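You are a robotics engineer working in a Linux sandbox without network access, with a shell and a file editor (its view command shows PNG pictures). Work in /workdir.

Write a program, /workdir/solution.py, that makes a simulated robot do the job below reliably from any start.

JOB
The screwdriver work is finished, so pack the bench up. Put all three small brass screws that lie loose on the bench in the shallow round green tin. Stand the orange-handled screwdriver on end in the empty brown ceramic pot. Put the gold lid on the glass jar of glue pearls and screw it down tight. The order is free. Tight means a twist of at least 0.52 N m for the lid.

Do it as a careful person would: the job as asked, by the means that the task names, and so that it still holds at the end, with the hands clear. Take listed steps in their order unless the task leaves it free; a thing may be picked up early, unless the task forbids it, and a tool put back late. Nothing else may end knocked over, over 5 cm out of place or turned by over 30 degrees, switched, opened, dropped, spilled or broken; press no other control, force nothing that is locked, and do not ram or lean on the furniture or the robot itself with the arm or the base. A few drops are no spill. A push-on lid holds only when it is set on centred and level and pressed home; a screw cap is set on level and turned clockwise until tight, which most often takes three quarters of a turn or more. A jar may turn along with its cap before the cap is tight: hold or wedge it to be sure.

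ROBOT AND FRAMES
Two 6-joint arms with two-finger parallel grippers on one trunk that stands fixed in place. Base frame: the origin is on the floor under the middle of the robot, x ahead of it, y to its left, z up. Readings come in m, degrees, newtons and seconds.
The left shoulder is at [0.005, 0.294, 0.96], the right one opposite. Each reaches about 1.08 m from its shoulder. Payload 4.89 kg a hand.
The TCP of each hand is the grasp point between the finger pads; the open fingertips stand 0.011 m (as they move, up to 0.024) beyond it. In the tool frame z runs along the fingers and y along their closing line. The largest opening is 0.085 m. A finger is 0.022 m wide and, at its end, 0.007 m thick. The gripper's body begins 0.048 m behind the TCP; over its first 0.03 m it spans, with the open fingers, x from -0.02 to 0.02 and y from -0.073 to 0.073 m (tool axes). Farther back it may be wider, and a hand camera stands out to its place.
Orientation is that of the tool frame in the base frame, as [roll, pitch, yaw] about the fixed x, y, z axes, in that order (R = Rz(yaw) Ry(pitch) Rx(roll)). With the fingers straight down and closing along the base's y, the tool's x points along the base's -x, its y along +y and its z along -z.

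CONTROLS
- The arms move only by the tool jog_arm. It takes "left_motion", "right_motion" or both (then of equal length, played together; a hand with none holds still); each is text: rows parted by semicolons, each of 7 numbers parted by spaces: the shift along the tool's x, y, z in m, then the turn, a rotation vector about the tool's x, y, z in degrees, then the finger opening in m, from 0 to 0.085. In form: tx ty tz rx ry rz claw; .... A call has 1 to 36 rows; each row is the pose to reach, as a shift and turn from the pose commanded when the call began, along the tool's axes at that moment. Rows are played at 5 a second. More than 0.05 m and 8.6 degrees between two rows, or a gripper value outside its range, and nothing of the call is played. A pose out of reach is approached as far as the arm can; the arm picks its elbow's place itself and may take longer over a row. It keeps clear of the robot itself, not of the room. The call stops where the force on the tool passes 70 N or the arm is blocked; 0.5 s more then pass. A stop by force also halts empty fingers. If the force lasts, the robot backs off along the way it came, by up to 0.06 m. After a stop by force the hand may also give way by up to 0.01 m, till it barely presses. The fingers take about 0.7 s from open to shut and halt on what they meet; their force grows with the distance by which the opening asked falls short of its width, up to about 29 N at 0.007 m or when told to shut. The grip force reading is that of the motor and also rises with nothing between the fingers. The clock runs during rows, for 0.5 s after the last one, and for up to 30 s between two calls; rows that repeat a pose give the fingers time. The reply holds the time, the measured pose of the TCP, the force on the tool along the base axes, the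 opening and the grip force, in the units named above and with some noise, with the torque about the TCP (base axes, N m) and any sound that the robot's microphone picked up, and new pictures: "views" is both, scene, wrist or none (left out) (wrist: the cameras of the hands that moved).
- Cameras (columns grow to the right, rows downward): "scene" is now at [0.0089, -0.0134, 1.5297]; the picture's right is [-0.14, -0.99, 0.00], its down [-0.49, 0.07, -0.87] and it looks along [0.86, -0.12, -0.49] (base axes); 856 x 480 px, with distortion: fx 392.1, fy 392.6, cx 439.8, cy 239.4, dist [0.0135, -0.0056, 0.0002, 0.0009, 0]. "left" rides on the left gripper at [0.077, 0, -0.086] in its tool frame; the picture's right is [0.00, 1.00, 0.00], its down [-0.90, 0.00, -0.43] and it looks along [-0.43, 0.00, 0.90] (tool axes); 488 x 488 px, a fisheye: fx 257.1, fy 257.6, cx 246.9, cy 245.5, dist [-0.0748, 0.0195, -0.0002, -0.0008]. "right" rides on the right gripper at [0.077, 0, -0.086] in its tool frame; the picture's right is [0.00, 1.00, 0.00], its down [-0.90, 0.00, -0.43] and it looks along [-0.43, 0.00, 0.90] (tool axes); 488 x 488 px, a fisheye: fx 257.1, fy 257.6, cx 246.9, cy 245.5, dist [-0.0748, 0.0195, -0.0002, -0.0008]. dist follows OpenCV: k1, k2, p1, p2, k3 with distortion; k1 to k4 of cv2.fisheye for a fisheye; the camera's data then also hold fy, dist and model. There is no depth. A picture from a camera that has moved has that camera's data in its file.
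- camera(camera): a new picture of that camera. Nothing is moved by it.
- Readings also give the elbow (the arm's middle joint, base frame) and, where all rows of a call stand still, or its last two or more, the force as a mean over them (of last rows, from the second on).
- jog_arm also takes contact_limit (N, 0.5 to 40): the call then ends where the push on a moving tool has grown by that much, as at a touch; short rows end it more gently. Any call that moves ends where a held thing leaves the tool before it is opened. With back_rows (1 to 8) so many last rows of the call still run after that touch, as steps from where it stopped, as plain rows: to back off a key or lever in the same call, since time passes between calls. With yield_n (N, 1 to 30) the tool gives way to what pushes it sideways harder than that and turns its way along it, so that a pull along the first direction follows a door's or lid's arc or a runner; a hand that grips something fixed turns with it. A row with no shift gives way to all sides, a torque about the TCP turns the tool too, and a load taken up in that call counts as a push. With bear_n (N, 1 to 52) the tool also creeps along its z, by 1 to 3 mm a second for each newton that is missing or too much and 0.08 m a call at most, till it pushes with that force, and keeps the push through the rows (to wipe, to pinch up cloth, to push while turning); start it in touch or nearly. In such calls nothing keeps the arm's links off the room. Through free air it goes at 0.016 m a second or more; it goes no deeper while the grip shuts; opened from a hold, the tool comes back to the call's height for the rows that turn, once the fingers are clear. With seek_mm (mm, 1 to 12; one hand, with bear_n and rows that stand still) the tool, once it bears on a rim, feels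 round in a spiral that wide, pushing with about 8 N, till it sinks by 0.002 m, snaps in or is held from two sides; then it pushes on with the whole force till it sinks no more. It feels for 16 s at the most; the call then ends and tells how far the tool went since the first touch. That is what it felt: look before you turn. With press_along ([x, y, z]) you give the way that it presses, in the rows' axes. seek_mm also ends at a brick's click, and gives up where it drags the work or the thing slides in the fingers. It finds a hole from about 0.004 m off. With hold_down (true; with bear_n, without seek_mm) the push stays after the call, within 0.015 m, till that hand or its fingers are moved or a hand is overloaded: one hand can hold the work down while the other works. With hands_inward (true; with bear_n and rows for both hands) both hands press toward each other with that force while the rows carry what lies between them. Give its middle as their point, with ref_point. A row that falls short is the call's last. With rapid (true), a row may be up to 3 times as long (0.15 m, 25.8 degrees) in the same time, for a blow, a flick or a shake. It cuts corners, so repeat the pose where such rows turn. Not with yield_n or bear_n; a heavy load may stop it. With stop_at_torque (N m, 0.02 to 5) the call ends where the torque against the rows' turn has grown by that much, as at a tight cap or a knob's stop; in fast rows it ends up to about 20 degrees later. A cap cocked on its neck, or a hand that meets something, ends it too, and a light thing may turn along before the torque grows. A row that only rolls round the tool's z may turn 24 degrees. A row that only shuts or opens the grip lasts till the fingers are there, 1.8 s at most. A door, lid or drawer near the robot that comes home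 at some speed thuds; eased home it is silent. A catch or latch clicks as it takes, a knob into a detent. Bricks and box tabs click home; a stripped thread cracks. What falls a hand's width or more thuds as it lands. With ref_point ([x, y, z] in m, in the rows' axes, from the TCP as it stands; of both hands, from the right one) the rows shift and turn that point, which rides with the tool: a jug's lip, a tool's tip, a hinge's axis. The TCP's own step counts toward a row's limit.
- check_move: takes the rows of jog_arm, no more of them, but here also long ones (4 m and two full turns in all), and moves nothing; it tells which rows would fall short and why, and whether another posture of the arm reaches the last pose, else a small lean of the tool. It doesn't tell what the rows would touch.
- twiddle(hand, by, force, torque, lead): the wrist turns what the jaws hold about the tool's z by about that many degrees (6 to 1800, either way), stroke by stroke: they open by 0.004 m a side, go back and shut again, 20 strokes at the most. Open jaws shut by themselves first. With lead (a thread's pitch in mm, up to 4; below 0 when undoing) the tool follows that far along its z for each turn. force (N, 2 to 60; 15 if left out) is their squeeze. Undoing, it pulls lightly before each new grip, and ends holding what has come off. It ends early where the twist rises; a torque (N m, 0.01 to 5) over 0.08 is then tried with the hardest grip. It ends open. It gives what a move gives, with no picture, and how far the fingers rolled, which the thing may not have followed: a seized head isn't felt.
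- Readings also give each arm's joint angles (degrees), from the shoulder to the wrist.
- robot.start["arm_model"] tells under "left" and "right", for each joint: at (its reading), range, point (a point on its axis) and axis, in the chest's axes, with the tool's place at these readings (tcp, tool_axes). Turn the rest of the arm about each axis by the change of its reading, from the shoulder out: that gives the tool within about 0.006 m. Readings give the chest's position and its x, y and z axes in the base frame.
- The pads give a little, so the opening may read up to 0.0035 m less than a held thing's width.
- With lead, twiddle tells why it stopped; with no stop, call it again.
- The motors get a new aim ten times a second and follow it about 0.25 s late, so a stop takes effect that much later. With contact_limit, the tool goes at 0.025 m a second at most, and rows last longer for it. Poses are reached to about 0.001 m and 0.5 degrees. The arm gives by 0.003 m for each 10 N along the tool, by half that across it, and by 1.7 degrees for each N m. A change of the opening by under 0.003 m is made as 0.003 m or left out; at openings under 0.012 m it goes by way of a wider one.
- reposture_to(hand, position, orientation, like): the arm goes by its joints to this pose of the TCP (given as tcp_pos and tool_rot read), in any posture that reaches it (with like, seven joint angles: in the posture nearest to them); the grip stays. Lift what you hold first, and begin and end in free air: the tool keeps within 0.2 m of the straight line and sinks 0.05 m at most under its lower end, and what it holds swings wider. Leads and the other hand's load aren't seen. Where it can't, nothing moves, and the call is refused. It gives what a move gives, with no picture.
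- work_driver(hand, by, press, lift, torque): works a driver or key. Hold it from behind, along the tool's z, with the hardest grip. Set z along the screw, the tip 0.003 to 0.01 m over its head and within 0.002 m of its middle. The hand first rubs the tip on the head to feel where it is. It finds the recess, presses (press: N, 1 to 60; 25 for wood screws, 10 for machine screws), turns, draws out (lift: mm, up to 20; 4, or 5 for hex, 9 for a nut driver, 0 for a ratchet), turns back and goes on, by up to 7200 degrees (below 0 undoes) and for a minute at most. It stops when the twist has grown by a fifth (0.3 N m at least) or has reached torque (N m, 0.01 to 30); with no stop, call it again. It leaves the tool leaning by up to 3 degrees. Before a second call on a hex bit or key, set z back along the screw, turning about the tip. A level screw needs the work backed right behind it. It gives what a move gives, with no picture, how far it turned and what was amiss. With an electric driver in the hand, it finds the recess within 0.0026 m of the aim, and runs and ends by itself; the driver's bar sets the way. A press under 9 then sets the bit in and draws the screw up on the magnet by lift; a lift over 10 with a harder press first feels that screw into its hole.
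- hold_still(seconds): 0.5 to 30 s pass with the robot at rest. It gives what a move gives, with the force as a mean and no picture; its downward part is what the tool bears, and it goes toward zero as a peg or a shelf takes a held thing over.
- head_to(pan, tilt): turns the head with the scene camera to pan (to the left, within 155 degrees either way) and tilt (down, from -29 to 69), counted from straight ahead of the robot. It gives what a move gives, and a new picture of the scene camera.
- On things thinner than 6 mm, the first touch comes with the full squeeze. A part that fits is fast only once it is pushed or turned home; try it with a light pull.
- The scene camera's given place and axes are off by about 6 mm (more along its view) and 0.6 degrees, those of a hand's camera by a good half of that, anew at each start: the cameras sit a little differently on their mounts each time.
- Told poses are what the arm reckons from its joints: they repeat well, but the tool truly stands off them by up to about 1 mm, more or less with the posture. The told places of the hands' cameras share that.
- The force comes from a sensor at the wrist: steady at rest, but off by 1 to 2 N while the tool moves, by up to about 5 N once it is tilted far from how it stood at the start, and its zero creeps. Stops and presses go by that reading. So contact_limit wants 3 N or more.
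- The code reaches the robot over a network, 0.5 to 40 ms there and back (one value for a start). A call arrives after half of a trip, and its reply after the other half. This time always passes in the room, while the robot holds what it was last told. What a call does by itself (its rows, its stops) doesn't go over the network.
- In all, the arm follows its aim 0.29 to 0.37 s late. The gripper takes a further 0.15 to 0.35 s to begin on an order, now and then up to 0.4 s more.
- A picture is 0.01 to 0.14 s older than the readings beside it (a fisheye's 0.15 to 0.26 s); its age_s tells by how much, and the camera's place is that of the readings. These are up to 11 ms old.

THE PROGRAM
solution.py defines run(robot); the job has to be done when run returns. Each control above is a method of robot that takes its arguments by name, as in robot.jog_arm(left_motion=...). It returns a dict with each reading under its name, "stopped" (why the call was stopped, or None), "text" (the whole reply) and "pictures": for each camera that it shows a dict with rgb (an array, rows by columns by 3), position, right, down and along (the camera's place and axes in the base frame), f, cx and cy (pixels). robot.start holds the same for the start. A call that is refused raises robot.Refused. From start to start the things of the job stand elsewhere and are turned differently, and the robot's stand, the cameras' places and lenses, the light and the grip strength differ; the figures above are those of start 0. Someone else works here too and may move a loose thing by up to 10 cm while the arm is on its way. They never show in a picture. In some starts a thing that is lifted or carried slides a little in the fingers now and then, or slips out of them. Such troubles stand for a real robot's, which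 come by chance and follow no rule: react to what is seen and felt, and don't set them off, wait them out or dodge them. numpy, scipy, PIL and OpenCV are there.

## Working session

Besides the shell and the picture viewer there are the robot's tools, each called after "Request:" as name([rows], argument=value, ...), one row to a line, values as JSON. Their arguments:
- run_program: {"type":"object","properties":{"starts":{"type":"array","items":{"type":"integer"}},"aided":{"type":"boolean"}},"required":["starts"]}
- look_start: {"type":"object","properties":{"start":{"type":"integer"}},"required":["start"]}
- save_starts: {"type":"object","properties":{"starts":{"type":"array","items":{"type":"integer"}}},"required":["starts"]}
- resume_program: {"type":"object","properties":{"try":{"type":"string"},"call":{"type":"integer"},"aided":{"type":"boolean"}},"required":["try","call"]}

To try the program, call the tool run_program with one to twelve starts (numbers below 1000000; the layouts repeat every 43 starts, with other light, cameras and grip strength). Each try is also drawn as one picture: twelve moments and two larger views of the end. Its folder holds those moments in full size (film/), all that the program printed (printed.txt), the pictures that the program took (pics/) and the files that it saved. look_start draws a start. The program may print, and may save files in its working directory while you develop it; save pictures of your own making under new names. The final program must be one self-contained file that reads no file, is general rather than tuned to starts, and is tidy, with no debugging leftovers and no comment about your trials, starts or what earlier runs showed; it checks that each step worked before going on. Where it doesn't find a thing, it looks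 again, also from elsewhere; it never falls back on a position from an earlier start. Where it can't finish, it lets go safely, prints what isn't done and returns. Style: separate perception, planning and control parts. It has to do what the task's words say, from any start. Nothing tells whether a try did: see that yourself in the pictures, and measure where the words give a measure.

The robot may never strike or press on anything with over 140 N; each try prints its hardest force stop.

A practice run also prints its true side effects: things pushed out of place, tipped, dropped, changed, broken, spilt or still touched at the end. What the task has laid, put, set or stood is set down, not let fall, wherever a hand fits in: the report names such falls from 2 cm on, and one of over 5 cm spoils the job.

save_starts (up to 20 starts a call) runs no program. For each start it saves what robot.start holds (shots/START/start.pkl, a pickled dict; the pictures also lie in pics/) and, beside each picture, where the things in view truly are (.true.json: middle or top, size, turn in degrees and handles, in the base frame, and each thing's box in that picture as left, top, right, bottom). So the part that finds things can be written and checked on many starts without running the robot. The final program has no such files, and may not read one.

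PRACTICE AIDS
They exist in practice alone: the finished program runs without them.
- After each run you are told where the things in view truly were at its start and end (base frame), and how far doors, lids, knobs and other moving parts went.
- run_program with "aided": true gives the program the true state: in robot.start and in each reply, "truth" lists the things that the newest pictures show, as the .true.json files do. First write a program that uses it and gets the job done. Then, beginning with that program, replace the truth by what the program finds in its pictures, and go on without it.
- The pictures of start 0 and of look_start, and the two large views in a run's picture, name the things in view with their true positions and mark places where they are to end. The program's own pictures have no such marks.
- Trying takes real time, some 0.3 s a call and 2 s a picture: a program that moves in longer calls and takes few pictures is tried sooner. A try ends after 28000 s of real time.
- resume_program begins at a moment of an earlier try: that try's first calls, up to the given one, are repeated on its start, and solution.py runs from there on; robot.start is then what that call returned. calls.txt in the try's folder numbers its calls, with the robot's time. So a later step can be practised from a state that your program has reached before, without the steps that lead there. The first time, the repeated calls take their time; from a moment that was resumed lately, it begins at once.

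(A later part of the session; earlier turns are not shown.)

```bash
cd /workdir && ls && wc -l src/*.py && cat build.sh && ls runs | tail -5
```

```text
build.sh
dev
pics
runs
shots
solution.py
src
start0
   17 src/00_head.py
  127 src/10_geometry.py
   41 src/15_shapes.py
  148 src/20_view.py
   60 src/21_calib.py
  220 src/22_kinds.py
  209 src/24_bench.py
  115 src/30_arm.py
  162 src/38_grasps.py
  295 src/40_planner.py
  193 src/50_control.py
  293 src/60_worker.py
  125 src/70_job.py
 2005 total
#!/bin/bash
cd /workdir; cat src/*.py > solution.py
if [ "$1" = dev ]; then cat dev/trace.py >> solution.py; fi
python3 -m pyflakes solution.py 2>/dev/null; python3 -c "import ast;ast.parse(open('/workdir/solution.py').read())"; wc -l solution.py
028_start1
028_start12
028_start23
028_start25
028_start29
```

```bash
cd /workdir && cat src/00_head.py src/10_geometry.py src/15_shapes.py src/20_view.py
```

```text
"""Packs up the bench: screws into the tin, screwdriver into the pot, lid tight on the glue jar.

The file has five parts: geometry, perception (pictures to a model of the bench), planning (that
model to reachable, collision-free poses), control (poses to robot calls) and the job itself.
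Lengths are in metres, angles in degrees, positions in the robot's base frame.
"""
import copy
import itertools
import math
from collections import Counter, defaultdict
from dataclasses import dataclass, replace

import cv2
import numpy as np
from scipy import ndimage, optimize
from scipy.spatial.transform import Rotation


# ======================================================================================
# Geometry
# ======================================================================================

FORWARD, LEFT, UP = np.eye(3)


class Trouble(Exception):
    """A step did not work out; the job puts itself in order and tries again."""


class OutOfReach(Trouble):
    """No hand can do what a step needs."""


class OutOfSight(Trouble):
    """A thing does not show where it was expected."""


def unit(vector):
    return np.asarray(vector, float) / np.linalg.norm(vector)


def wrap(angle):
    return (angle + 180.0) % 360.0 - 180.0


def direction(heading):
    """Level unit vector(s) at the given heading(s)."""
    angle = np.radians(heading)
    return np.stack([np.cos(angle), np.sin(angle), np.zeros_like(angle)], axis=-1)


def heading_of(vector):
    return math.degrees(math.atan2(vector[1], vector[0]))


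def apart(a, b):
    """Level distance between two points."""
    return math.hypot(a[0] - b[0], a[1] - b[1])


def at_height(point, z):
    return np.array([point[0], point[1], z])


def turn(axis, angle):
    return Rotation.from_rotvec(unit(axis) * angle, degrees=True).as_matrix()


def tool_axes(heading, lean=0.0, roll=0.0):
    """Fingers down, closing across `heading`, the camera on the side that faces away from it.

    `lean` swings the fingers toward the heading, `roll` swings them to its left.
    """
    angles = np.stack(np.broadcast_arrays(180.0 - roll, lean, heading + 180.0), axis=-1)
    return Rotation.from_euler("xyz", angles, degrees=True).as_matrix()


def make_pose(position, axes):
    """One pose, or a stack of them."""
    position = np.asarray(position, float)
    pose = np.zeros(np.broadcast_shapes(position.shape[:-1], axes.shape[:-2]) + (4, 4))
    pose[..., :3, :3], pose[..., :3, 3], pose[..., 3, 3] = axes, position, 1.0
    return pose


def level_pose(position, heading):
    return make_pose(position, turn(UP, heading))


def pose_holding(point, axes, local):
    """The pose with these axes that brings the tool-frame point `local` to `point`."""
    return make_pose(point - np.einsum("...ij,...j->...i", axes, local), axes)


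def shifted(pose, shift):
    return make_pose(pose[..., :3, 3] + shift, pose[..., :3, :3])


def backed(pose, distance):
    """The pose drawn back along its own z."""
    return shifted(pose, -distance * pose[..., :3, 2])


def rolled(pose, angle):
    """The pose turned about its own z: clockwise from above when the fingers point down."""
    return make_pose(pose[:3, 3], pose[:3, :3] @ turn(UP, angle))


def roll_between(a, b):
    """How far pose `b` is rolled from pose `a`."""
    return heading_of(a[:3, :3].T @ b[:3, 0])


def transform(pose, points):
    return np.asarray(points) @ np.swapaxes(pose[..., :3, :3], -1, -2) + pose[..., None, :3, 3]


def combinations_of(*choices):
    """All combinations of the choices, as one flat array for each of them."""
    return [values.ravel() for values in np.meshgrid(*map(np.asarray, choices), indexing="ij")]


def pose_gap(a, b):
    """Distance and angle between two poses."""
    cosine = (np.trace(a[:3, :3].T @ b[:3, :3]) - 1) / 2
    return np.linalg.norm(b[:3, 3] - a[:3, 3]), math.degrees(math.acos(np.clip(cosine, -1, 1)))


def straight(start, end, step=0.03, swing=6.0):
    """Evenly spaced poses on the straight way from `start` (left out) to `end`."""
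    length, angle = pose_gap(start, end)
    count = max(1, math.ceil(length / step), math.ceil(angle / swing))
    share = np.arange(1, count + 1)[:, None] / count
    rotation = Rotation.from_matrix(start[:3, :3].T @ end[:3, :3]).as_rotvec()
    poses = np.tile(np.eye(4), (count, 1, 1))
    poses[:, :3, :3] = start[:3, :3] @ Rotation.from_rotvec(share * rotation).as_matrix()
    poses[:, :3, 3] = start[:3, 3] + share * (end[:3, 3] - start[:3, 3])
    return poses


def balls_along(start, end, radius, count):
    """Rows of (x, y, z, radius) for balls strung from `start` to `end`."""
    return np.column_stack([np.linspace(start, end, count), np.full(count, radius)])



OPEN, SHUT = 0.085, 0.0
CAMERA_PLACE = np.array([0.077, 0.0, -0.086])
CAMERA_AXES = np.column_stack([LEFT, unit([-0.90, 0.0, -0.43]), unit([-0.43, 0.0, 0.90])])
IMAGE_CIRCLE = 264


def fingertip(opening):
    """How far the fingertips stand beyond the TCP; they advance as the fingers close."""
    return float(np.interp(opening, [0.015, 0.03, 0.045, 0.058, 0.07, 0.085],
                           [0.0242, 0.0234, 0.0215, 0.0191, 0.0157, 0.0107]))


def finger_balls(opening):
    """The two pads and their backing, as balls in the tool frame."""
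    tip, half = fingertip(opening), opening / 2
    parts = []
    for side in (-1, 1):
        pad, back = side * (half + 0.0035), side * (half + 0.007)
        for x in (-0.0075, 0.0, 0.0075):
            parts.append(balls_along([x, pad, tip - 0.0035], [x, pad, tip - 0.012], 0.0037, 2))
        for x in (-0.0045, 0.0045):
            parts.append(balls_along([x, back, tip - 0.012], [x, back, tip - 0.034], 0.007, 4))
    return np.vstack(parts)


def hand_balls(opening):
    """Linkages, body and camera, as balls in the tool frame."""
    tip, half = fingertip(opening), opening / 2
    parts = [balls_along([0, 0, -0.11], [0, 0, -0.20], 0.042, 5),
             balls_along([0.035, 0, -0.105], [0.06, 0, -0.10], 0.013, 2),
             [[0, 0, -0.08, 0.031], [-0.032, 0, -0.095, 0.02], [0.081, 0, -0.096, 0.023]]]
    for side in (-1, 1):
        parts.append([[0, side * 0.02, -0.066, 0.019], [0, side * 0.022, -0.09, 0.023]])
        for x in (-0.007, 0.007):
            parts.append(balls_along([x, side * (half + 0.02), tip - 0.05],
                                     [x, side * (0.054 + 0.1 * half), -0.074 - 0.3 * half], 0.012, 4))
            parts.append(balls_along([x, side * (half + 0.008), tip - 0.046],
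                                     [x, side * 0.02, -0.06], 0.011, 3))
    return np.vstack(parts)


# ======================================================================================
# Perception
# ======================================================================================

ROUGH_BENCH_HEIGHT = 0.935
TIN_FLOOR = 0.004
POT_FLOOR = 0.006
SCREW_AREA = 0.00014
MOVED_BY_AT_MOST = 0.11


def ramp(values, low, high):
    return np.clip((values - low) / (high - low), 0.0, 1.0).astype(np.float32)


def blur(image, sigma):
    return cv2.GaussianBlur(image.astype(np.float32), (0, 0), sigma)


def shrink(mask, cells):
    return cv2.erode(mask.astype(np.uint8), np.ones((2 * cells + 1,) * 2, np.uint8)) > 0


def peak(score):
    """Index of the largest value, to a fraction of a cell, and that value."""
    top = np.array(np.unravel_index(np.argmax(score), score.shape))
    index = top.astype(float)
    for axis, step in enumerate(np.eye(2, dtype=int)):
        if 0 < top[axis] < score.shape[axis] - 1:
            before, at, after = (score[tuple(top + k * step)] for k in (-1, 0, 1))
            index[axis] += 0.5 * (after - before) / (2 * at - before - after + 1e-9)
    return index, float(score[tuple(top)])


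@dataclass(frozen=True)
class Grid:
    """A level raster over the bench: rows run along x, columns along y."""
    corner: tuple
    shape: tuple
    cell: float

    @classmethod
    def between(cls, low, high, cell):
        return cls((low[0], low[1]), tuple(round((high[i] - low[i]) / cell) + 1 for i in (0, 1)), cell)

    @classmethod
    def around(cls, point, radius, cell):
        return cls.between(np.subtract(point[:2], radius), np.add(point[:2], radius), cell)

    def with_cell(self, cell):
        return Grid.between(self.corner, self.place(np.subtract(self.shape, 1), 0.0), cell)

    def place(self, index, z):
        level = np.asarray(index, float) * self.cell + self.corner
        return np.concatenate([level, np.full(level.shape[:-1] + (1,), z)], axis=-1)

    def index(self, points):
        return (np.asarray(points)[..., :2] - self.corner) / self.cell

    def points(self, z):
        return self.place(np.moveaxis(np.indices(self.shape), 0, -1), z)


class Lens:
    """A hand camera's fisheye optics, and how its true mount differs from the told one."""

    def __init__(self, picture):
        self.focal = np.array([picture["f"], picture["fy"]])
        self.centre = np.array([picture["cx"], picture["cy"]])
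        self.bend = [*picture["dist"][3::-1], 1.0]
        self.mount = np.zeros(6)

    def _spread(self, angle):
        return angle * np.polyval(self.bend, angle ** 2)

    def pixels(self, local):
        aside = np.hypot(local[..., 0], local[..., 1]) + 1e-9
        scale = self._spread(np.arctan2(aside, local[..., 2])) / aside
        return local[..., :2] * scale[..., None] * self.focal + self.centre

    def rays(self, pixels):
        flat = (np.asarray(pixels, float) - self.centre) / self.focal
        spread, angles = np.linalg.norm(flat, axis=-1, keepdims=True) + 1e-9, np.linspace(0, 1.2, 400)
        angle = np.interp(spread, self._spread(angles), angles)
        return np.concatenate([flat / spread * np.sin(angle), np.cos(angle)], axis=-1)


class View:
    """One picture, with the parts masked out that show the robot's own hand.

    Three of its tones are log ratios to the bench's colour, which takes out exposure and colour
    cast: lighter, redder (red over green) and yellower (green over blue). The fourth marks glare.
    """

    def __init__(self, picture, lens, opening):
        self.lens = lens
        self.told = make_pose(picture["position"], np.column_stack(
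            [picture["right"], picture["down"], picture["along"]]))
        red, green, blue = np.moveaxis(np.log(picture["rgb"].astype(np.float32) + 8.0), -1, 0)
        self.clear = np.ones(red.shape, np.uint8)
        self._mask_hand(opening)
        tones = np.dstack([(red + green + blue) / 3, red - green, green - blue])
        wooden = (self.clear > 0) & (red > green + 0.04) & (green > blue + 0.08) & (green > math.log(55))
        tones -= np.median(tones[wooden if wooden.any() else self.clear > 0], axis=0)
        self.tones = np.dstack([tones, ramp(np.minimum(red, green), math.log(235), math.log(252))])

    def _mask_hand(self, opening):
        rows, columns = np.indices(self.clear.shape)
        self.clear[np.hypot(columns - self.lens.centre[0], rows - self.lens.centre[1]) > IMAGE_CIRCLE] = 0
        balls = np.vstack([finger_balls(opening), hand_balls(opening)])
        local = (balls[:, :3] - CAMERA_PLACE) @ CAMERA_AXES
        for centre, radius in zip(local, balls[:, 3]):
            distance = np.linalg.norm(centre)
            if centre[2] > 0.4 * distance and distance > 2 * radius:
                size = self.lens.focal[0] * math.asin((radius + 0.002) / distance)
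                cv2.circle(self.clear, tuple(int(v) for v in self.lens.pixels(centre)), int(size), 0, -1)

    def without(self, outlines):
        """The view with bodies masked out as well, each given by points on its outline."""
        view = copy.copy(self)
        view.clear = self.clear.copy()
        for outline in outlines:
            if np.all((outline - self.pose[:3, 3]) @ self.pose[:3, 2] > 0):
                cv2.fillConvexPoly(view.clear, cv2.convexHull(self.pixels(outline).round().astype(np.int32)), 0)
        return view

    @property
    def pose(self):
        mount = self.lens.mount
        return self.told @ make_pose(mount[:3], Rotation.from_rotvec(mount[3:]).as_matrix())

    def pixels(self, points):
        pose = self.pose
        return self.lens.pixels((points - pose[:3, 3]) @ pose[:3, :3])

    def sample(self, points):
        """The tones seen at a two-dimensional array of points, and which of them are in sight."""
        where = self.pixels(points).astype(np.float32)
        return (cv2.remap(self.tones, where, None, cv2.INTER_LINEAR, borderMode=cv2.BORDER_REPLICATE),
                cv2.remap(self.clear, where, None, cv2.INTER_NEAREST) > 0)

    def trust(self, points):
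        """How much this view counts at the points: most where it looks steeply and from near by."""
        sight = self.pose[:3, 3] - points
        distance = np.linalg.norm(sight, axis=-1)
        return (np.maximum(sight[..., 2], 0.0) / distance) ** 3 * (0.25 / distance) ** 2
```

```bash
cd /workdir && cat src/21_calib.py src/22_kinds.py src/24_bench.py
```

```text
def match_specks(views, grid, level, half=10, reach=14):
    """Specks of the bench top that show in two views: the views' numbers and the specks' rays."""
    points, plans = grid.points(level), []
    for view in views:
        tones, seen = view.sample(points)
        grey, eye = tones[..., 0], view.pose[:3, 3]
        seen &= np.linalg.norm(points - eye, axis=-1) < 1.5 * (eye[2] - level)
        calm = shrink(seen & (np.abs(blur(grey, 3) - blur(grey, 12)) < 0.12), half)
        plans.append((blur(grey, 1) - blur(grey, 5), calm))
    numbers, rays, size = [], [], half + reach
    for pair in itertools.combinations(range(len(views)), 2):
        (first, calm), (second, also_calm) = (plans[number] for number in pair)
        usable = np.pad((calm & also_calm)[size:-size, size:-size], size).astype(np.uint8)
        corners = cv2.goodFeaturesToTrack(first, 60, 0.03, 12, mask=usable, blockSize=5)
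        for column, row in [] if corners is None else corners[:, 0].astype(int):
            index, likeness = peak(cv2.matchTemplate(
                second[row - size:row + size + 1, column - size:column + size + 1],
                first[row - half:row + half + 1, column - half:column + half + 1], cv2.TM_CCOEFF_NORMED))
            if likeness > 0.7:
                places = grid.place([(row, column), index - reach + (row, column)], level)
                numbers.append(pair)
                rays.append([(place - views[number].pose[:3, 3]) @ views[number].pose[:3, :3]
                             for number, place in zip(pair, places)])
    return np.array(numbers, int).reshape(-1, 2), np.array(rays).reshape(-1, 2, 3)


def calibrate(views, grid, level):
    """Corrects the cameras' mounts until the views agree on the specks; returns the bench's height.

    Each view may also stand off by a little on its own, as the arm does from posture to posture.
    """
    numbers, rays = match_specks(views, grid, level)
    lenses = list(dict.fromkeys(view.lens for view in views))
    owner = [lenses.index(view.lens) for view in views]
    told = np.array([view.told for view in views])
    spread = np.concatenate([[0.001], np.tile([0.003] * 3 + [0.005] * 3, len(lenses)),
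                             np.full(3 * len(views), 0.0005)])

    def unpack(guess):
        rise, mounts, offsets = np.split(guess * spread, [1, 1 + 6 * len(lenses)])
        return level + rise[0], mounts.reshape(-1, 6), offsets.reshape(-1, 3)

    def gaps(guess):
        height, mounts, offsets = unpack(guess)
        eyes = told[:, :3, 3] + np.einsum("vij,vj->vi", told[:, :3, :3], mounts[owner, :3]) + offsets
        axes = told[:, :3, :3] @ Rotation.from_rotvec(mounts[owner, 3:]).as_matrix()
        sight = np.einsum("mkij,mkj->mki", axes[numbers], rays)
        hits = eyes[numbers] + sight * (height - eyes[numbers][..., 2:]) / sight[..., 2:]
        return hits[:, 0, :2] - hits[:, 1, :2]

    guess = np.zeros(len(spread))
    for tolerance in (0.008, 0.004, 0.002, 0.001, 0.0007, 0.0007):
        weights = 1 / (1 + np.sum(gaps(guess) ** 2, axis=1, keepdims=True) / tolerance ** 2) / 0.0005
        guess = optimize.least_squares(lambda x: np.concatenate([(gaps(x) * weights).ravel(), x]), guess).x
    height, mounts, _ = unpack(guess)
    for lens, mount in zip(lenses, mounts):
        lens.mount = mount
    return height


def green_cue(tones, cell):
    return ramp(-tones[..., 1], 0.16, 0.3)


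def gold_cue(tones, cell):
    yellow = ramp(tones[..., 2], 0.04, 0.22) * ramp(-tones[..., 1], -0.14, -0.06)
    return np.maximum(yellow, tones[..., 3])


def hollow_cue(tones, cell):
    """Brown and in deep shade, with the shade's edge brought out."""
    light = tones[..., 0]
    shade = (ramp(-light, 0.3, 0.9) + ramp(blur(light, 0.003 / cell) - light, -0.12, 0.12)) / 2
    return shade * ramp(-np.abs(blur(tones[..., 1], 0.002 / cell)), -0.2, -0.1)


def orange_cue(tones, cell):
    return ramp(tones[..., 1], 0.1, 0.22)


def rubber_cue(tones, cell):
    return ramp(-tones[..., 2], 0.06, 0.14) * ramp(-tones[..., 0], 0.1, 0.35)


def speck_cue(tones, cell):
    """Whatever stands out from the surface around it in shade or hue."""
    coarse = cv2.resize(tones, None, fx=cell / 0.005, fy=cell / 0.005, interpolation=cv2.INTER_AREA)
    around = cv2.resize(cv2.medianBlur(coarse, 5), tones.shape[1::-1])
    light, _, yellow, _ = np.moveaxis(tones - around, -1, 0)
    return ramp(np.hypot(light / 0.4, yellow / 0.17), 0.25, 1.0)


def brass_cue(tones, cell):
    """Specks that glint, or have a yellow close by that is purer than that of wood or stains."""
    window = np.ones((2 * round(0.0016 / cell) + 1,) * 2, np.uint8)
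    light, red, yellow, glare = np.moveaxis(blur(tones, 0.0015 / cell), -1, 0)
    glint = glare + 0.25 * np.maximum(light - blur(light, 0.003 / cell) - 0.02, 0.0)
    golden = ramp(cv2.dilate(yellow - 1.8 * np.abs(red), window) + cv2.dilate(glint, window), -0.025, 0.03)
    return cv2.morphologyEx(speck_cue(tones, cell), cv2.MORPH_CLOSE, window) * golden


def clutter_cue(tones, cell):
    """Whatever is not plain bench top."""
    light, red, yellow, _ = np.moveaxis(tones, -1, 0)
    foreign = np.maximum(ramp(np.hypot(red, yellow), 0.08, 0.16), ramp(-light, 0.6, 1.0))
    return np.maximum(speck_cue(tones, cell), foreign)


def merge(views, grid, z, cues):
    """Each cue on the level plane at height z, averaged over the views."""
    points = grid.points(z)
    totals, weights = np.zeros((len(cues), *grid.shape), np.float32), np.full(grid.shape, 0.01, np.float32)
    for view in views:
        tones, seen = view.sample(points)
        weight = view.trust(points) * shrink(seen, 2)
        totals += [weight * cue(tones, grid.cell) for cue in cues]
        weights += weight
    return dict(zip(cues, totals / weights))


@dataclass(frozen=True)
class Round:
    """A kind of upright round thing: its size, and the rings of a cue that mark it at some height.

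    Each band is (inner radius, outer radius, weight). A full fit scores about 1.
    """
    name: str
    radius: float
    height: float
    hollow: bool
    marked_at: float
    cue: object
    bands: tuple
    least_fit: float

    def distance(self, local):
        aside = np.hypot(local[..., 0], local[..., 1]) - self.radius
        aside, above = np.abs(aside + 0.002) - 0.002 if self.hollow else aside, local[..., 2] - self.height
        return np.hypot(np.maximum(aside, 0), np.maximum(above, 0)) + np.minimum(np.maximum(aside, above), 0)

    def balls(self):
        ring = direction(np.arange(0.0, 360.0, 30.0)) * (self.radius - 0.007)
        heights = np.linspace(0.007, self.height - 0.007, math.ceil(self.height / 0.03))
        return np.array([[x, y, z, 0.007] for x, y, _ in ring for z in heights])

    def outline(self):
        ring = direction(np.arange(0.0, 360.0, 20.0)) * self.radius
        return np.vstack([ring, ring + self.height * UP])

    def _fits(self, views, grid, level):
        half = math.ceil(max(outer for _, outer, _ in self.bands) / grid.cell) + 1
        radius = np.hypot(*np.mgrid[-half:half + 1, -half:half + 1]) * grid.cell
        rings = [ramp(np.minimum(radius - inner, outer - radius), -grid.cell / 2, grid.cell / 2)
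                 for inner, outer, _ in self.bands]
        kernel = sum(ring / ring.sum() * weight for ring, (*_, weight) in zip(rings, self.bands))
        points = grid.points(level + self.marked_at)
        total, weights = np.zeros(grid.shape), np.full(grid.shape, 0.01)
        for view in views:
            tones, seen = view.sample(points)
            in_sight = cv2.filter2D(seen.astype(np.float32), -1, np.abs(kernel) / np.abs(kernel).sum())
            weight = view.trust(points) * ramp(in_sight, 0.5, 0.9) ** 2
            fit = cv2.filter2D(self.cue(tones, grid.cell) * seen, -1, kernel) / np.maximum(in_sight, 0.7)
            total, weights = total + weight * fit, weights + weight
        return total / weights

    def sightings(self, views, area, level, allowed):
        """Yields the best place for such a thing among the allowed cells, and the fit there."""
        rough = area.place(peak(self._fits(views, area, level) * allowed)[0], level)
        close = Grid.around(rough, self.radius + 0.025, 0.0005)
        nearby = np.linalg.norm(close.points(level) - rough, axis=-1) < 0.008
        index, fit = peak(self._fits(views, close, level) * nearby)
        yield level_pose(close.place(index, level), 0.0), fit


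@dataclass(frozen=True)
class Patch:
    """A strip on both sides of a long thing's axis, from `start` to `end` as seen from its middle."""
    cue: object
    start: float
    end: float
    outer: float
    inner: float = 0.0

    def mean(self, marks, grid, middles, heading):
        """The cue's mean over the strip, for each of the places given for the thing's middle."""
        along = np.linspace(self.start, self.end, 11)[1::2, None, None] * direction(heading)
        across = np.linspace(self.inner, self.outer, 5)[1::2, None] * direction(heading + 90.0)
        offsets = (along + np.vstack([-across, across])).reshape(-1, 3)
        where = grid.index(middles[:, None] + offsets)[..., ::-1].astype(np.float32)
        return cv2.remap(marks[self.cue], where, None, cv2.INTER_LINEAR).mean(axis=1)


@dataclass(frozen=True)
class Long:
    """A kind of long thing that lies flat: patches that must show their cue, and some that must not.

    `spine` lists (place along the axis, radius); `blank` pairs each patch with its weight.
    """
    name: str
    length: float
    axis_height: float
    spine: tuple
    marked: tuple
    blank: tuple
    least_fit: float

    @property
    def height(self):
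        return 2 * self.axis_height

    def balls(self):
        return np.array([[along, 0.0, self.axis_height, radius] for along, radius in self.spine])

    def distance(self, local):
        return np.min([np.linalg.norm(local - ball[:3], axis=-1) - ball[3] for ball in self.balls()], axis=0)

    def _fits(self, marks, grid, middles, headings):
        fits = []
        for heading in headings:
            marked = [patch.mean(marks, grid, middles, heading) for patch in self.marked]
            spoilt = sum(weight * patch.mean(marks, grid, middles, heading) for patch, weight in self.blank)
            fits.append((np.mean(marked, axis=0) + np.min(marked, axis=0)) / 2 - spoilt)
        return np.array(fits)

    def sightings(self, views, area, level, allowed):
        """Yields places for such a thing among the allowed cells, the best first, and their fits."""
        patches = self.marked + tuple(patch for patch, _ in self.blank)
        marks = merge(views, area, level + self.axis_height, list({patch.cue for patch in patches}))
        marks = {cue: mark * allowed for cue, mark in marks.items()}
        promise = marks[next(patch.cue for patch in self.marked if patch.start < 0 < patch.end)].ravel()
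        strongest = np.argsort(promise)[-30000:]
        middles = area.points(level).reshape(-1, 3)[strongest[promise[strongest] > 0.25]]
        if not len(middles):
            return
        step = math.degrees(0.005 / self.length)
        headings = np.arange(0.0, 360.0, step)
        fits = self._fits(marks, area, middles, headings)
        while len(middles):
            row, column = np.unravel_index(np.argmax(fits), fits.shape)
            places = Grid.around(middles[column], 0.003, 0.0005).points(level).reshape(-1, 3)
            turns = headings[row] + np.linspace(-step, step, 13)
            fine = self._fits(marks, area, places, turns)
            row, column = np.unravel_index(np.argmax(fine), fine.shape)
            frame = level_pose(places[column], turns[row])
            yield frame, float(fine[row, column])
            local = transform(np.linalg.inv(frame), area.points(level + self.axis_height))
            taken = (np.abs(local[..., 0]) < self.length / 2 + 0.002) & (np.abs(local[..., 1]) < 0.005)
            marks = {cue: mark * ~taken for cue, mark in marks.items()}
            along, across, _ = transform(np.linalg.inv(frame), middles).T
            others = np.hypot(along / 0.8, across / 0.3) > self.length
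            middles, fits = middles[others], fits[:, others]


TIN = Round("tin", 0.044, 0.02, True, 0.02, green_cue,
            ((0.0, 0.038, 0.3), (0.038, 0.044, 0.7), (0.044, 0.05, -0.7), (0.05, 0.06, -0.3)), 0.45)
POT = Round("pot", 0.03, 0.085, True, 0.085, hollow_cue,
            ((0.0, 0.023, 0.4), (0.023, 0.026, 0.9), (0.026, 0.029, -1.3)), 0.5)
JAR = Round("jar", 0.034, 0.108, False, 0.092, gold_cue,
            ((0.021, 0.0255, -0.7), (0.0258, 0.0288, 1.4), (0.029, 0.034, -0.7)), 0.33)
LID = Round("lid", 0.029, 0.015, False, 0.013, gold_cue,
            ((0.0, 0.025, 0.4), (0.025, 0.0285, 0.6), (0.0285, 0.032, -0.6), (0.032, 0.04, -0.4)), 0.38)
SHUT_JAR = replace(LID, name="jar", radius=0.034, height=0.115, marked_at=0.111)
STANDING_SCREW = Round("screw", 0.006, 0.029, False, 0.005, brass_cue, ((0.0, 0.005, 1.0), (0.008, 0.016, -1.0)), 0.6)
FULL_POT = replace(POT, radius=0.04, height=0.21, hollow=False)
DRIVER = Long("screwdriver", 0.204, 0.0155,
              ((-0.087, 0.015), (-0.07, 0.017), (-0.053, 0.017), (-0.036, 0.015), (-0.022, 0.0135),
               (-0.01, 0.0135), *((along, 0.005) for along in np.linspace(0.01, 0.098, 9))),
              (Patch(orange_cue, -0.102, -0.086, 0.013), Patch(rubber_cue, -0.085, -0.024, 0.013),
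               Patch(orange_cue, -0.023, 0.001, 0.0125), Patch(speck_cue, 0.005, 0.1, 0.0025)),
              ((Patch(orange_cue, -0.084, -0.026, 0.02), 0.3), (Patch(orange_cue, 0.003, 0.012, 0.016), 0.3),
               (Patch(speck_cue, 0.02, 0.1, 0.012, 0.007), 0.4)), 0.33)
SCREW = Long("screw", 0.029, 0.004, ((-0.011, 0.0035), (-0.004, 0.0035), (0.003, 0.004), (0.01, 0.006)),
             (Patch(brass_cue, -0.013, -0.006, 0.0018), Patch(brass_cue, -0.006, 0.001, 0.0022),
              Patch(brass_cue, 0.001, 0.008, 0.0024), Patch(brass_cue, 0.008, 0.013, 0.0045)),
             ((Patch(clutter_cue, -0.016, 0.004, 0.009, 0.0055), 0.45),
              (Patch(clutter_cue, 0.004, 0.016, 0.011, 0.0075), 0.45),
              (Patch(clutter_cue, -0.024, -0.017, 0.004), 0.35), (Patch(clutter_cue, 0.017, 0.024, 0.004), 0.35),
              (Patch(clutter_cue, -0.025, 0.025, 0.022, 0.011), 0.6)), 0.2)


@dataclass(eq=False)
class Thing:
    """One thing of the job. Its frame lies under its middle, x along its axis (toward a tip or head)."""
    kind: object
    frame: np.ndarray
    fit: float = 1.0

    @property
    def place(self):
        return self.frame[:3, 3]

    @property
    def heading(self):
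        return heading_of(self.frame[:3, 0])

    @property
    def doubtful(self):
        """Stains and glints can pass for a screw with a poor fit."""
        return self.kind is SCREW and self.fit < 0.5

    def distance(self, points):
        return self.kind.distance(transform(np.linalg.inv(self.frame), points))


def sweep_heights(views, grid, level, tallest=0.1, step=0.003):
    """For each cell, the height at which the views' edges fall together; 0 where none do."""
    heights, points, plans = np.arange(0.0, tallest, step), grid.points(level), []
    for view in views:
        tones, seen = view.sample(points)
        detail = blur(tones[..., 0], 0.001 / grid.cell) - blur(tones[..., 0], 0.004 / grid.cell)
        detail /= np.sqrt(blur(detail ** 2, 0.005 / grid.cell) + 0.04 ** 2)
        weight = np.sqrt(view.trust(points)) * shrink(seen, 3)
        plans.append(np.dstack([detail * weight, weight]).astype(np.float32))
    agreement = []
    for height in heights:
        layers = []
        for view, plan in zip(views, plans):
            eye = view.pose[:3, 3]
            scale = 1 - height / (eye[2] - level)
            toward_eye = np.column_stack([scale * np.eye(2), grid.index(eye)[::-1] * (1 - scale)])
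            layers.append(cv2.warpAffine(plan, toward_eye, grid.shape[::-1]))
        pairs = blur(np.sum(layers, axis=0) ** 2 - np.sum(np.square(layers), axis=0), 0.006 / grid.cell)
        agreement.append(pairs[..., 0] / (pairs[..., 1] + 0.02))
    return np.where(np.max(agreement, axis=0) > 0.22, heights[np.argmax(agreement, axis=0)], 0.0)


def smooth_relief(heights, raised, cell):
    """Drops crumbs, fills gaps, and gives each raised cell the median height of those around it."""
    raised = ndimage.binary_opening(raised, np.ones((3, 3)))
    window, median = round(0.04 / cell), np.zeros(heights.shape)
    count = ndimage.uniform_filter(raised.astype(float), window)
    for height in np.unique(heights[raised]):
        as_high = ndimage.uniform_filter((raised & (heights >= height)).astype(float), window)
        median[as_high > 0.5 * count + 1e-6] = height
    filled = ndimage.binary_fill_holes(ndimage.binary_closing(raised, np.ones((window // 3,) * 2)))
    pieces, _ = ndimage.label(filled)
    return median * filled * (np.bincount(pieces.ravel())[pieces] * cell ** 2 > 0.0006)


class Bench:
    """What is known of the bench: its top, the fixed clutter on it and the things of the job."""

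    AREA = Grid.between((0.52, -0.72), (1.14, 0.56), 0.002)

    def __init__(self):
        self.level, self.edge = ROUGH_BENCH_HEIGHT, self.AREA.corner[0]
        self.relief = np.zeros(self.AREA.shape)
        self.things, self.standing = [], []

    def all_of(self, kind):
        return [thing for thing in self.things if thing.kind.name == kind.name]

    def clearance(self, points, but=()):
        """Distance from the points to the nearest thing of the job."""
        distances = [thing.distance(points) for thing in self.things if thing not in but and not thing.doubtful]
        return np.min(distances + [np.ones(points.shape[:-1])], axis=0)

    def covered(self, points, margin):
        """Which points of the top lie under or within `margin` of a thing other than a screw."""
        covered = np.zeros(points.shape[:-1], bool)
        for thing in self.things:
            if isinstance(thing.kind, Round):
                covered |= np.linalg.norm((points - thing.place)[..., :2], axis=-1) < thing.kind.radius + margin
            elif thing.kind is DRIVER:
                covered |= thing.distance(points + DRIVER.axis_height * UP) < margin
        return covered

    def relief_at(self, points):
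        return ndimage.map_coordinates(self.relief, np.moveaxis(self.AREA.index(points), -1, 0), order=0)

    def pitfalls(self, points, drop, load):
        """How bad it would be for the load to fall this far at the points.

        It may stray off the edge, the more so from a height, or land among clutter or in a vessel.
        """
        harm = 4.0 * drop + 3.0 * ramp((self.edge - points[..., 0]) / (0.03 + 0.7 * drop), -1.0, 0.0)
        harm += 0.5 * (self.relief_at(points) > 0)
        for thing in self.things:
            if isinstance(thing.kind, Round) and thing is not load:
                aside = np.linalg.norm((points - thing.place)[..., :2], axis=-1) - thing.kind.radius
                harm += 3.0 * ramp(-aside, -0.04, -0.01) * (drop > max(thing.kind.height, 0.05))
        return harm

    def calibrate(self, views):
        self.level = calibrate(views, self.AREA.with_cell(0.001), self.level)

    def map_clutter(self, views):
        points, cell = self.AREA.points(self.level), self.AREA.cell
        clutter = merge(views, self.AREA, self.level, [clutter_cue])[clutter_cue]
        in_view = np.any([view.sample(points)[1] for view in views], axis=0)
        self.edge = points[np.argmax(np.median(np.where(in_view, clutter, 1.0), axis=1) < 0.3), 0, 0]
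        heights = sweep_heights(views, self.AREA, self.level)
        raised = (heights > 0.005) & (blur(clutter, 0.006 / cell) > 0.22) & (points[..., 0] > self.edge + 0.03)
        self.relief = smooth_relief(heights, raised & ~self.covered(points, 0.015), cell)

    def sight(self, views, kind, near=None, within=0.0):
        """The things of this kind that the views show, anywhere or within a distance of a point."""
        small = kind.name == SCREW.name
        if near is None:
            area = self.AREA.with_cell(0.001) if small else self.AREA
        else:
            area = Grid.around(near, within + (DRIVER.length / 2 if kind is DRIVER else 0.06), 0.001)
        points = area.points(self.level)
        allowed = np.ones(area.shape, bool)
        if small:
            allowed = (points[..., 0] > self.edge + 0.002) & ~self.covered(points, 0.004)
            outlines = [thing.place + thing.kind.outline() for thing in self.things if isinstance(thing.kind, Round)]
            views = [view.without(outlines) for view in views]
        if kind is STANDING_SCREW:
            allowed &= (points[..., 0] > self.edge + 0.012) & (np.linalg.norm((points - near)[..., :2], axis=-1) < within)
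        found = []
        for frame, fit in itertools.islice(kind.sightings(views, area, self.level, allowed), 10 if small else 1):
            on_top = not small or self.relief_at(frame[None, :3, 3])[0] < 0.015
            if fit > kind.least_fit and on_top and (near is None or apart(frame[:3, 3], near) < within):
                found.append(Thing(kind, frame, fit))
        return sorted(found, key=lambda thing: -thing.fit)

    def find_things(self, views, lifted, slips):
        """Models the bench anew.

        What has been `lifted` may be in its place by now; near the `slips`, a screw may have landed on its head.
        """
        self.things = []
        tin, pot, jar, lid, driver = (self.sight(views, kind) for kind in (TIN, POT, JAR, LID, DRIVER))
        shut = self.sight(views, SHUT_JAR) if lifted[LID.name] else []
        if shut and (not lid or shut[0].fit > lid[0].fit):
            jar, lid = shut, []
        if pot and lifted[DRIVER.name] and collar_shows(pot[0], views):
            pot[0].kind, driver = FULL_POT, []
        self.things = tin + pot + jar + lid + driver
        self.map_clutter(views)
        screws = self.sight(views, SCREW)[:5]
        self.things += screws
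        suspects = slips if all(screw.doubtful for screw in screws) else []
        self.standing = [screw for place in suspects for screw in self.sight(views, STANDING_SCREW, place, 0.1)]

    def review(self, view):
        """Makes sure that the view shows none of the tall things in a new place."""
        for thing in self.all_of(POT) + self.all_of(JAR):
            for found in self.sight([view], thing.kind, thing.place, MOVED_BY_AT_MOST):
                if found.fit > 0.45 and apart(found.place, thing.place) > 0.025:
                    thing.frame = found.frame
                    raise Trouble(f"the {thing.kind.name} has been moved")

    def relocate(self, thing, view):
        """Corrects a thing's place from a close view."""
        found = self.sight([view], thing.kind, thing.place, 0.03 if thing.kind is SCREW else 0.018)
        if not found or found[0].fit < 0.33:
            raise OutOfSight(f"the {thing.kind.name} does not show where it was expected")
        thing.frame, thing.fit = found[0].frame, found[0].fit


def screws_in(tin, view):
    """How many screws lie in the tin, and points that cover them."""
    grid = Grid.around(tin.place, TIN.radius, 0.0005)
    points = grid.points(tin.place[2] + TIN_FLOOR + SCREW.axis_height)
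    tones, seen = view.sample(points)
    eye = view.pose[:3, 3]
    at_rim = points + (eye - points) * (tin.place[2] + TIN.height - points[..., 2:]) / (eye[2] - points[..., 2:])
    inside = np.maximum(*(np.linalg.norm((p - tin.place)[..., :2], axis=-1) for p in (points, at_rim))) < 0.04
    brass = seen & inside & (blur(green_cue(tones, grid.cell), 1.5) < 0.5)
    pieces, _ = ndimage.label(ndimage.binary_closing(brass, np.ones((5, 5))))
    shares = np.bincount(pieces.ravel()) * grid.cell ** 2 / SCREW_AREA
    shares[0] = 0.0
    return sum(max(1, round(share)) for share in shares if share > 0.3), points[shares[pieces] > 0.3][::5]


def orange_area(point, radius, view):
    """How much bright orange the view shows around a point, and what share of that spot is in sight."""
    toward = unit(view.pose[:3, 3] - point)
    across = unit(np.cross(toward, [0.01, 0.0, 1.0]))
    a, b = np.mgrid[-radius:radius:0.001, -radius:radius:0.001][..., None]
    tones, seen = view.sample(point + a * across + b * np.cross(toward, across))
    return np.sum(ramp(tones[..., 1], 0.22, 0.32) * seen) * 0.001 ** 2, seen.mean()


def collar_shows(pot, views):
    """Whether the screwdriver's orange collar shows in the pot's mouth."""
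    mouth = pot.place + (POT.height + 0.013) * UP
    areas, in_sight = np.transpose([orange_area(mouth, 0.03, view) for view in views])
    distances = np.array([np.linalg.norm(view.pose[:3, 3] - mouth) for view in views])
    return np.average(areas, weights=(in_sight / distances) ** 4 + 1e-9) > 0.00019


def butt_shows(frame, view):
    """Whether the orange butt of a screwdriver with this frame shows in the view."""
    return orange_area(transform(frame, [[-0.093, 0.0, DRIVER.axis_height]])[0], 0.014, view)[0] > 0.00012
```

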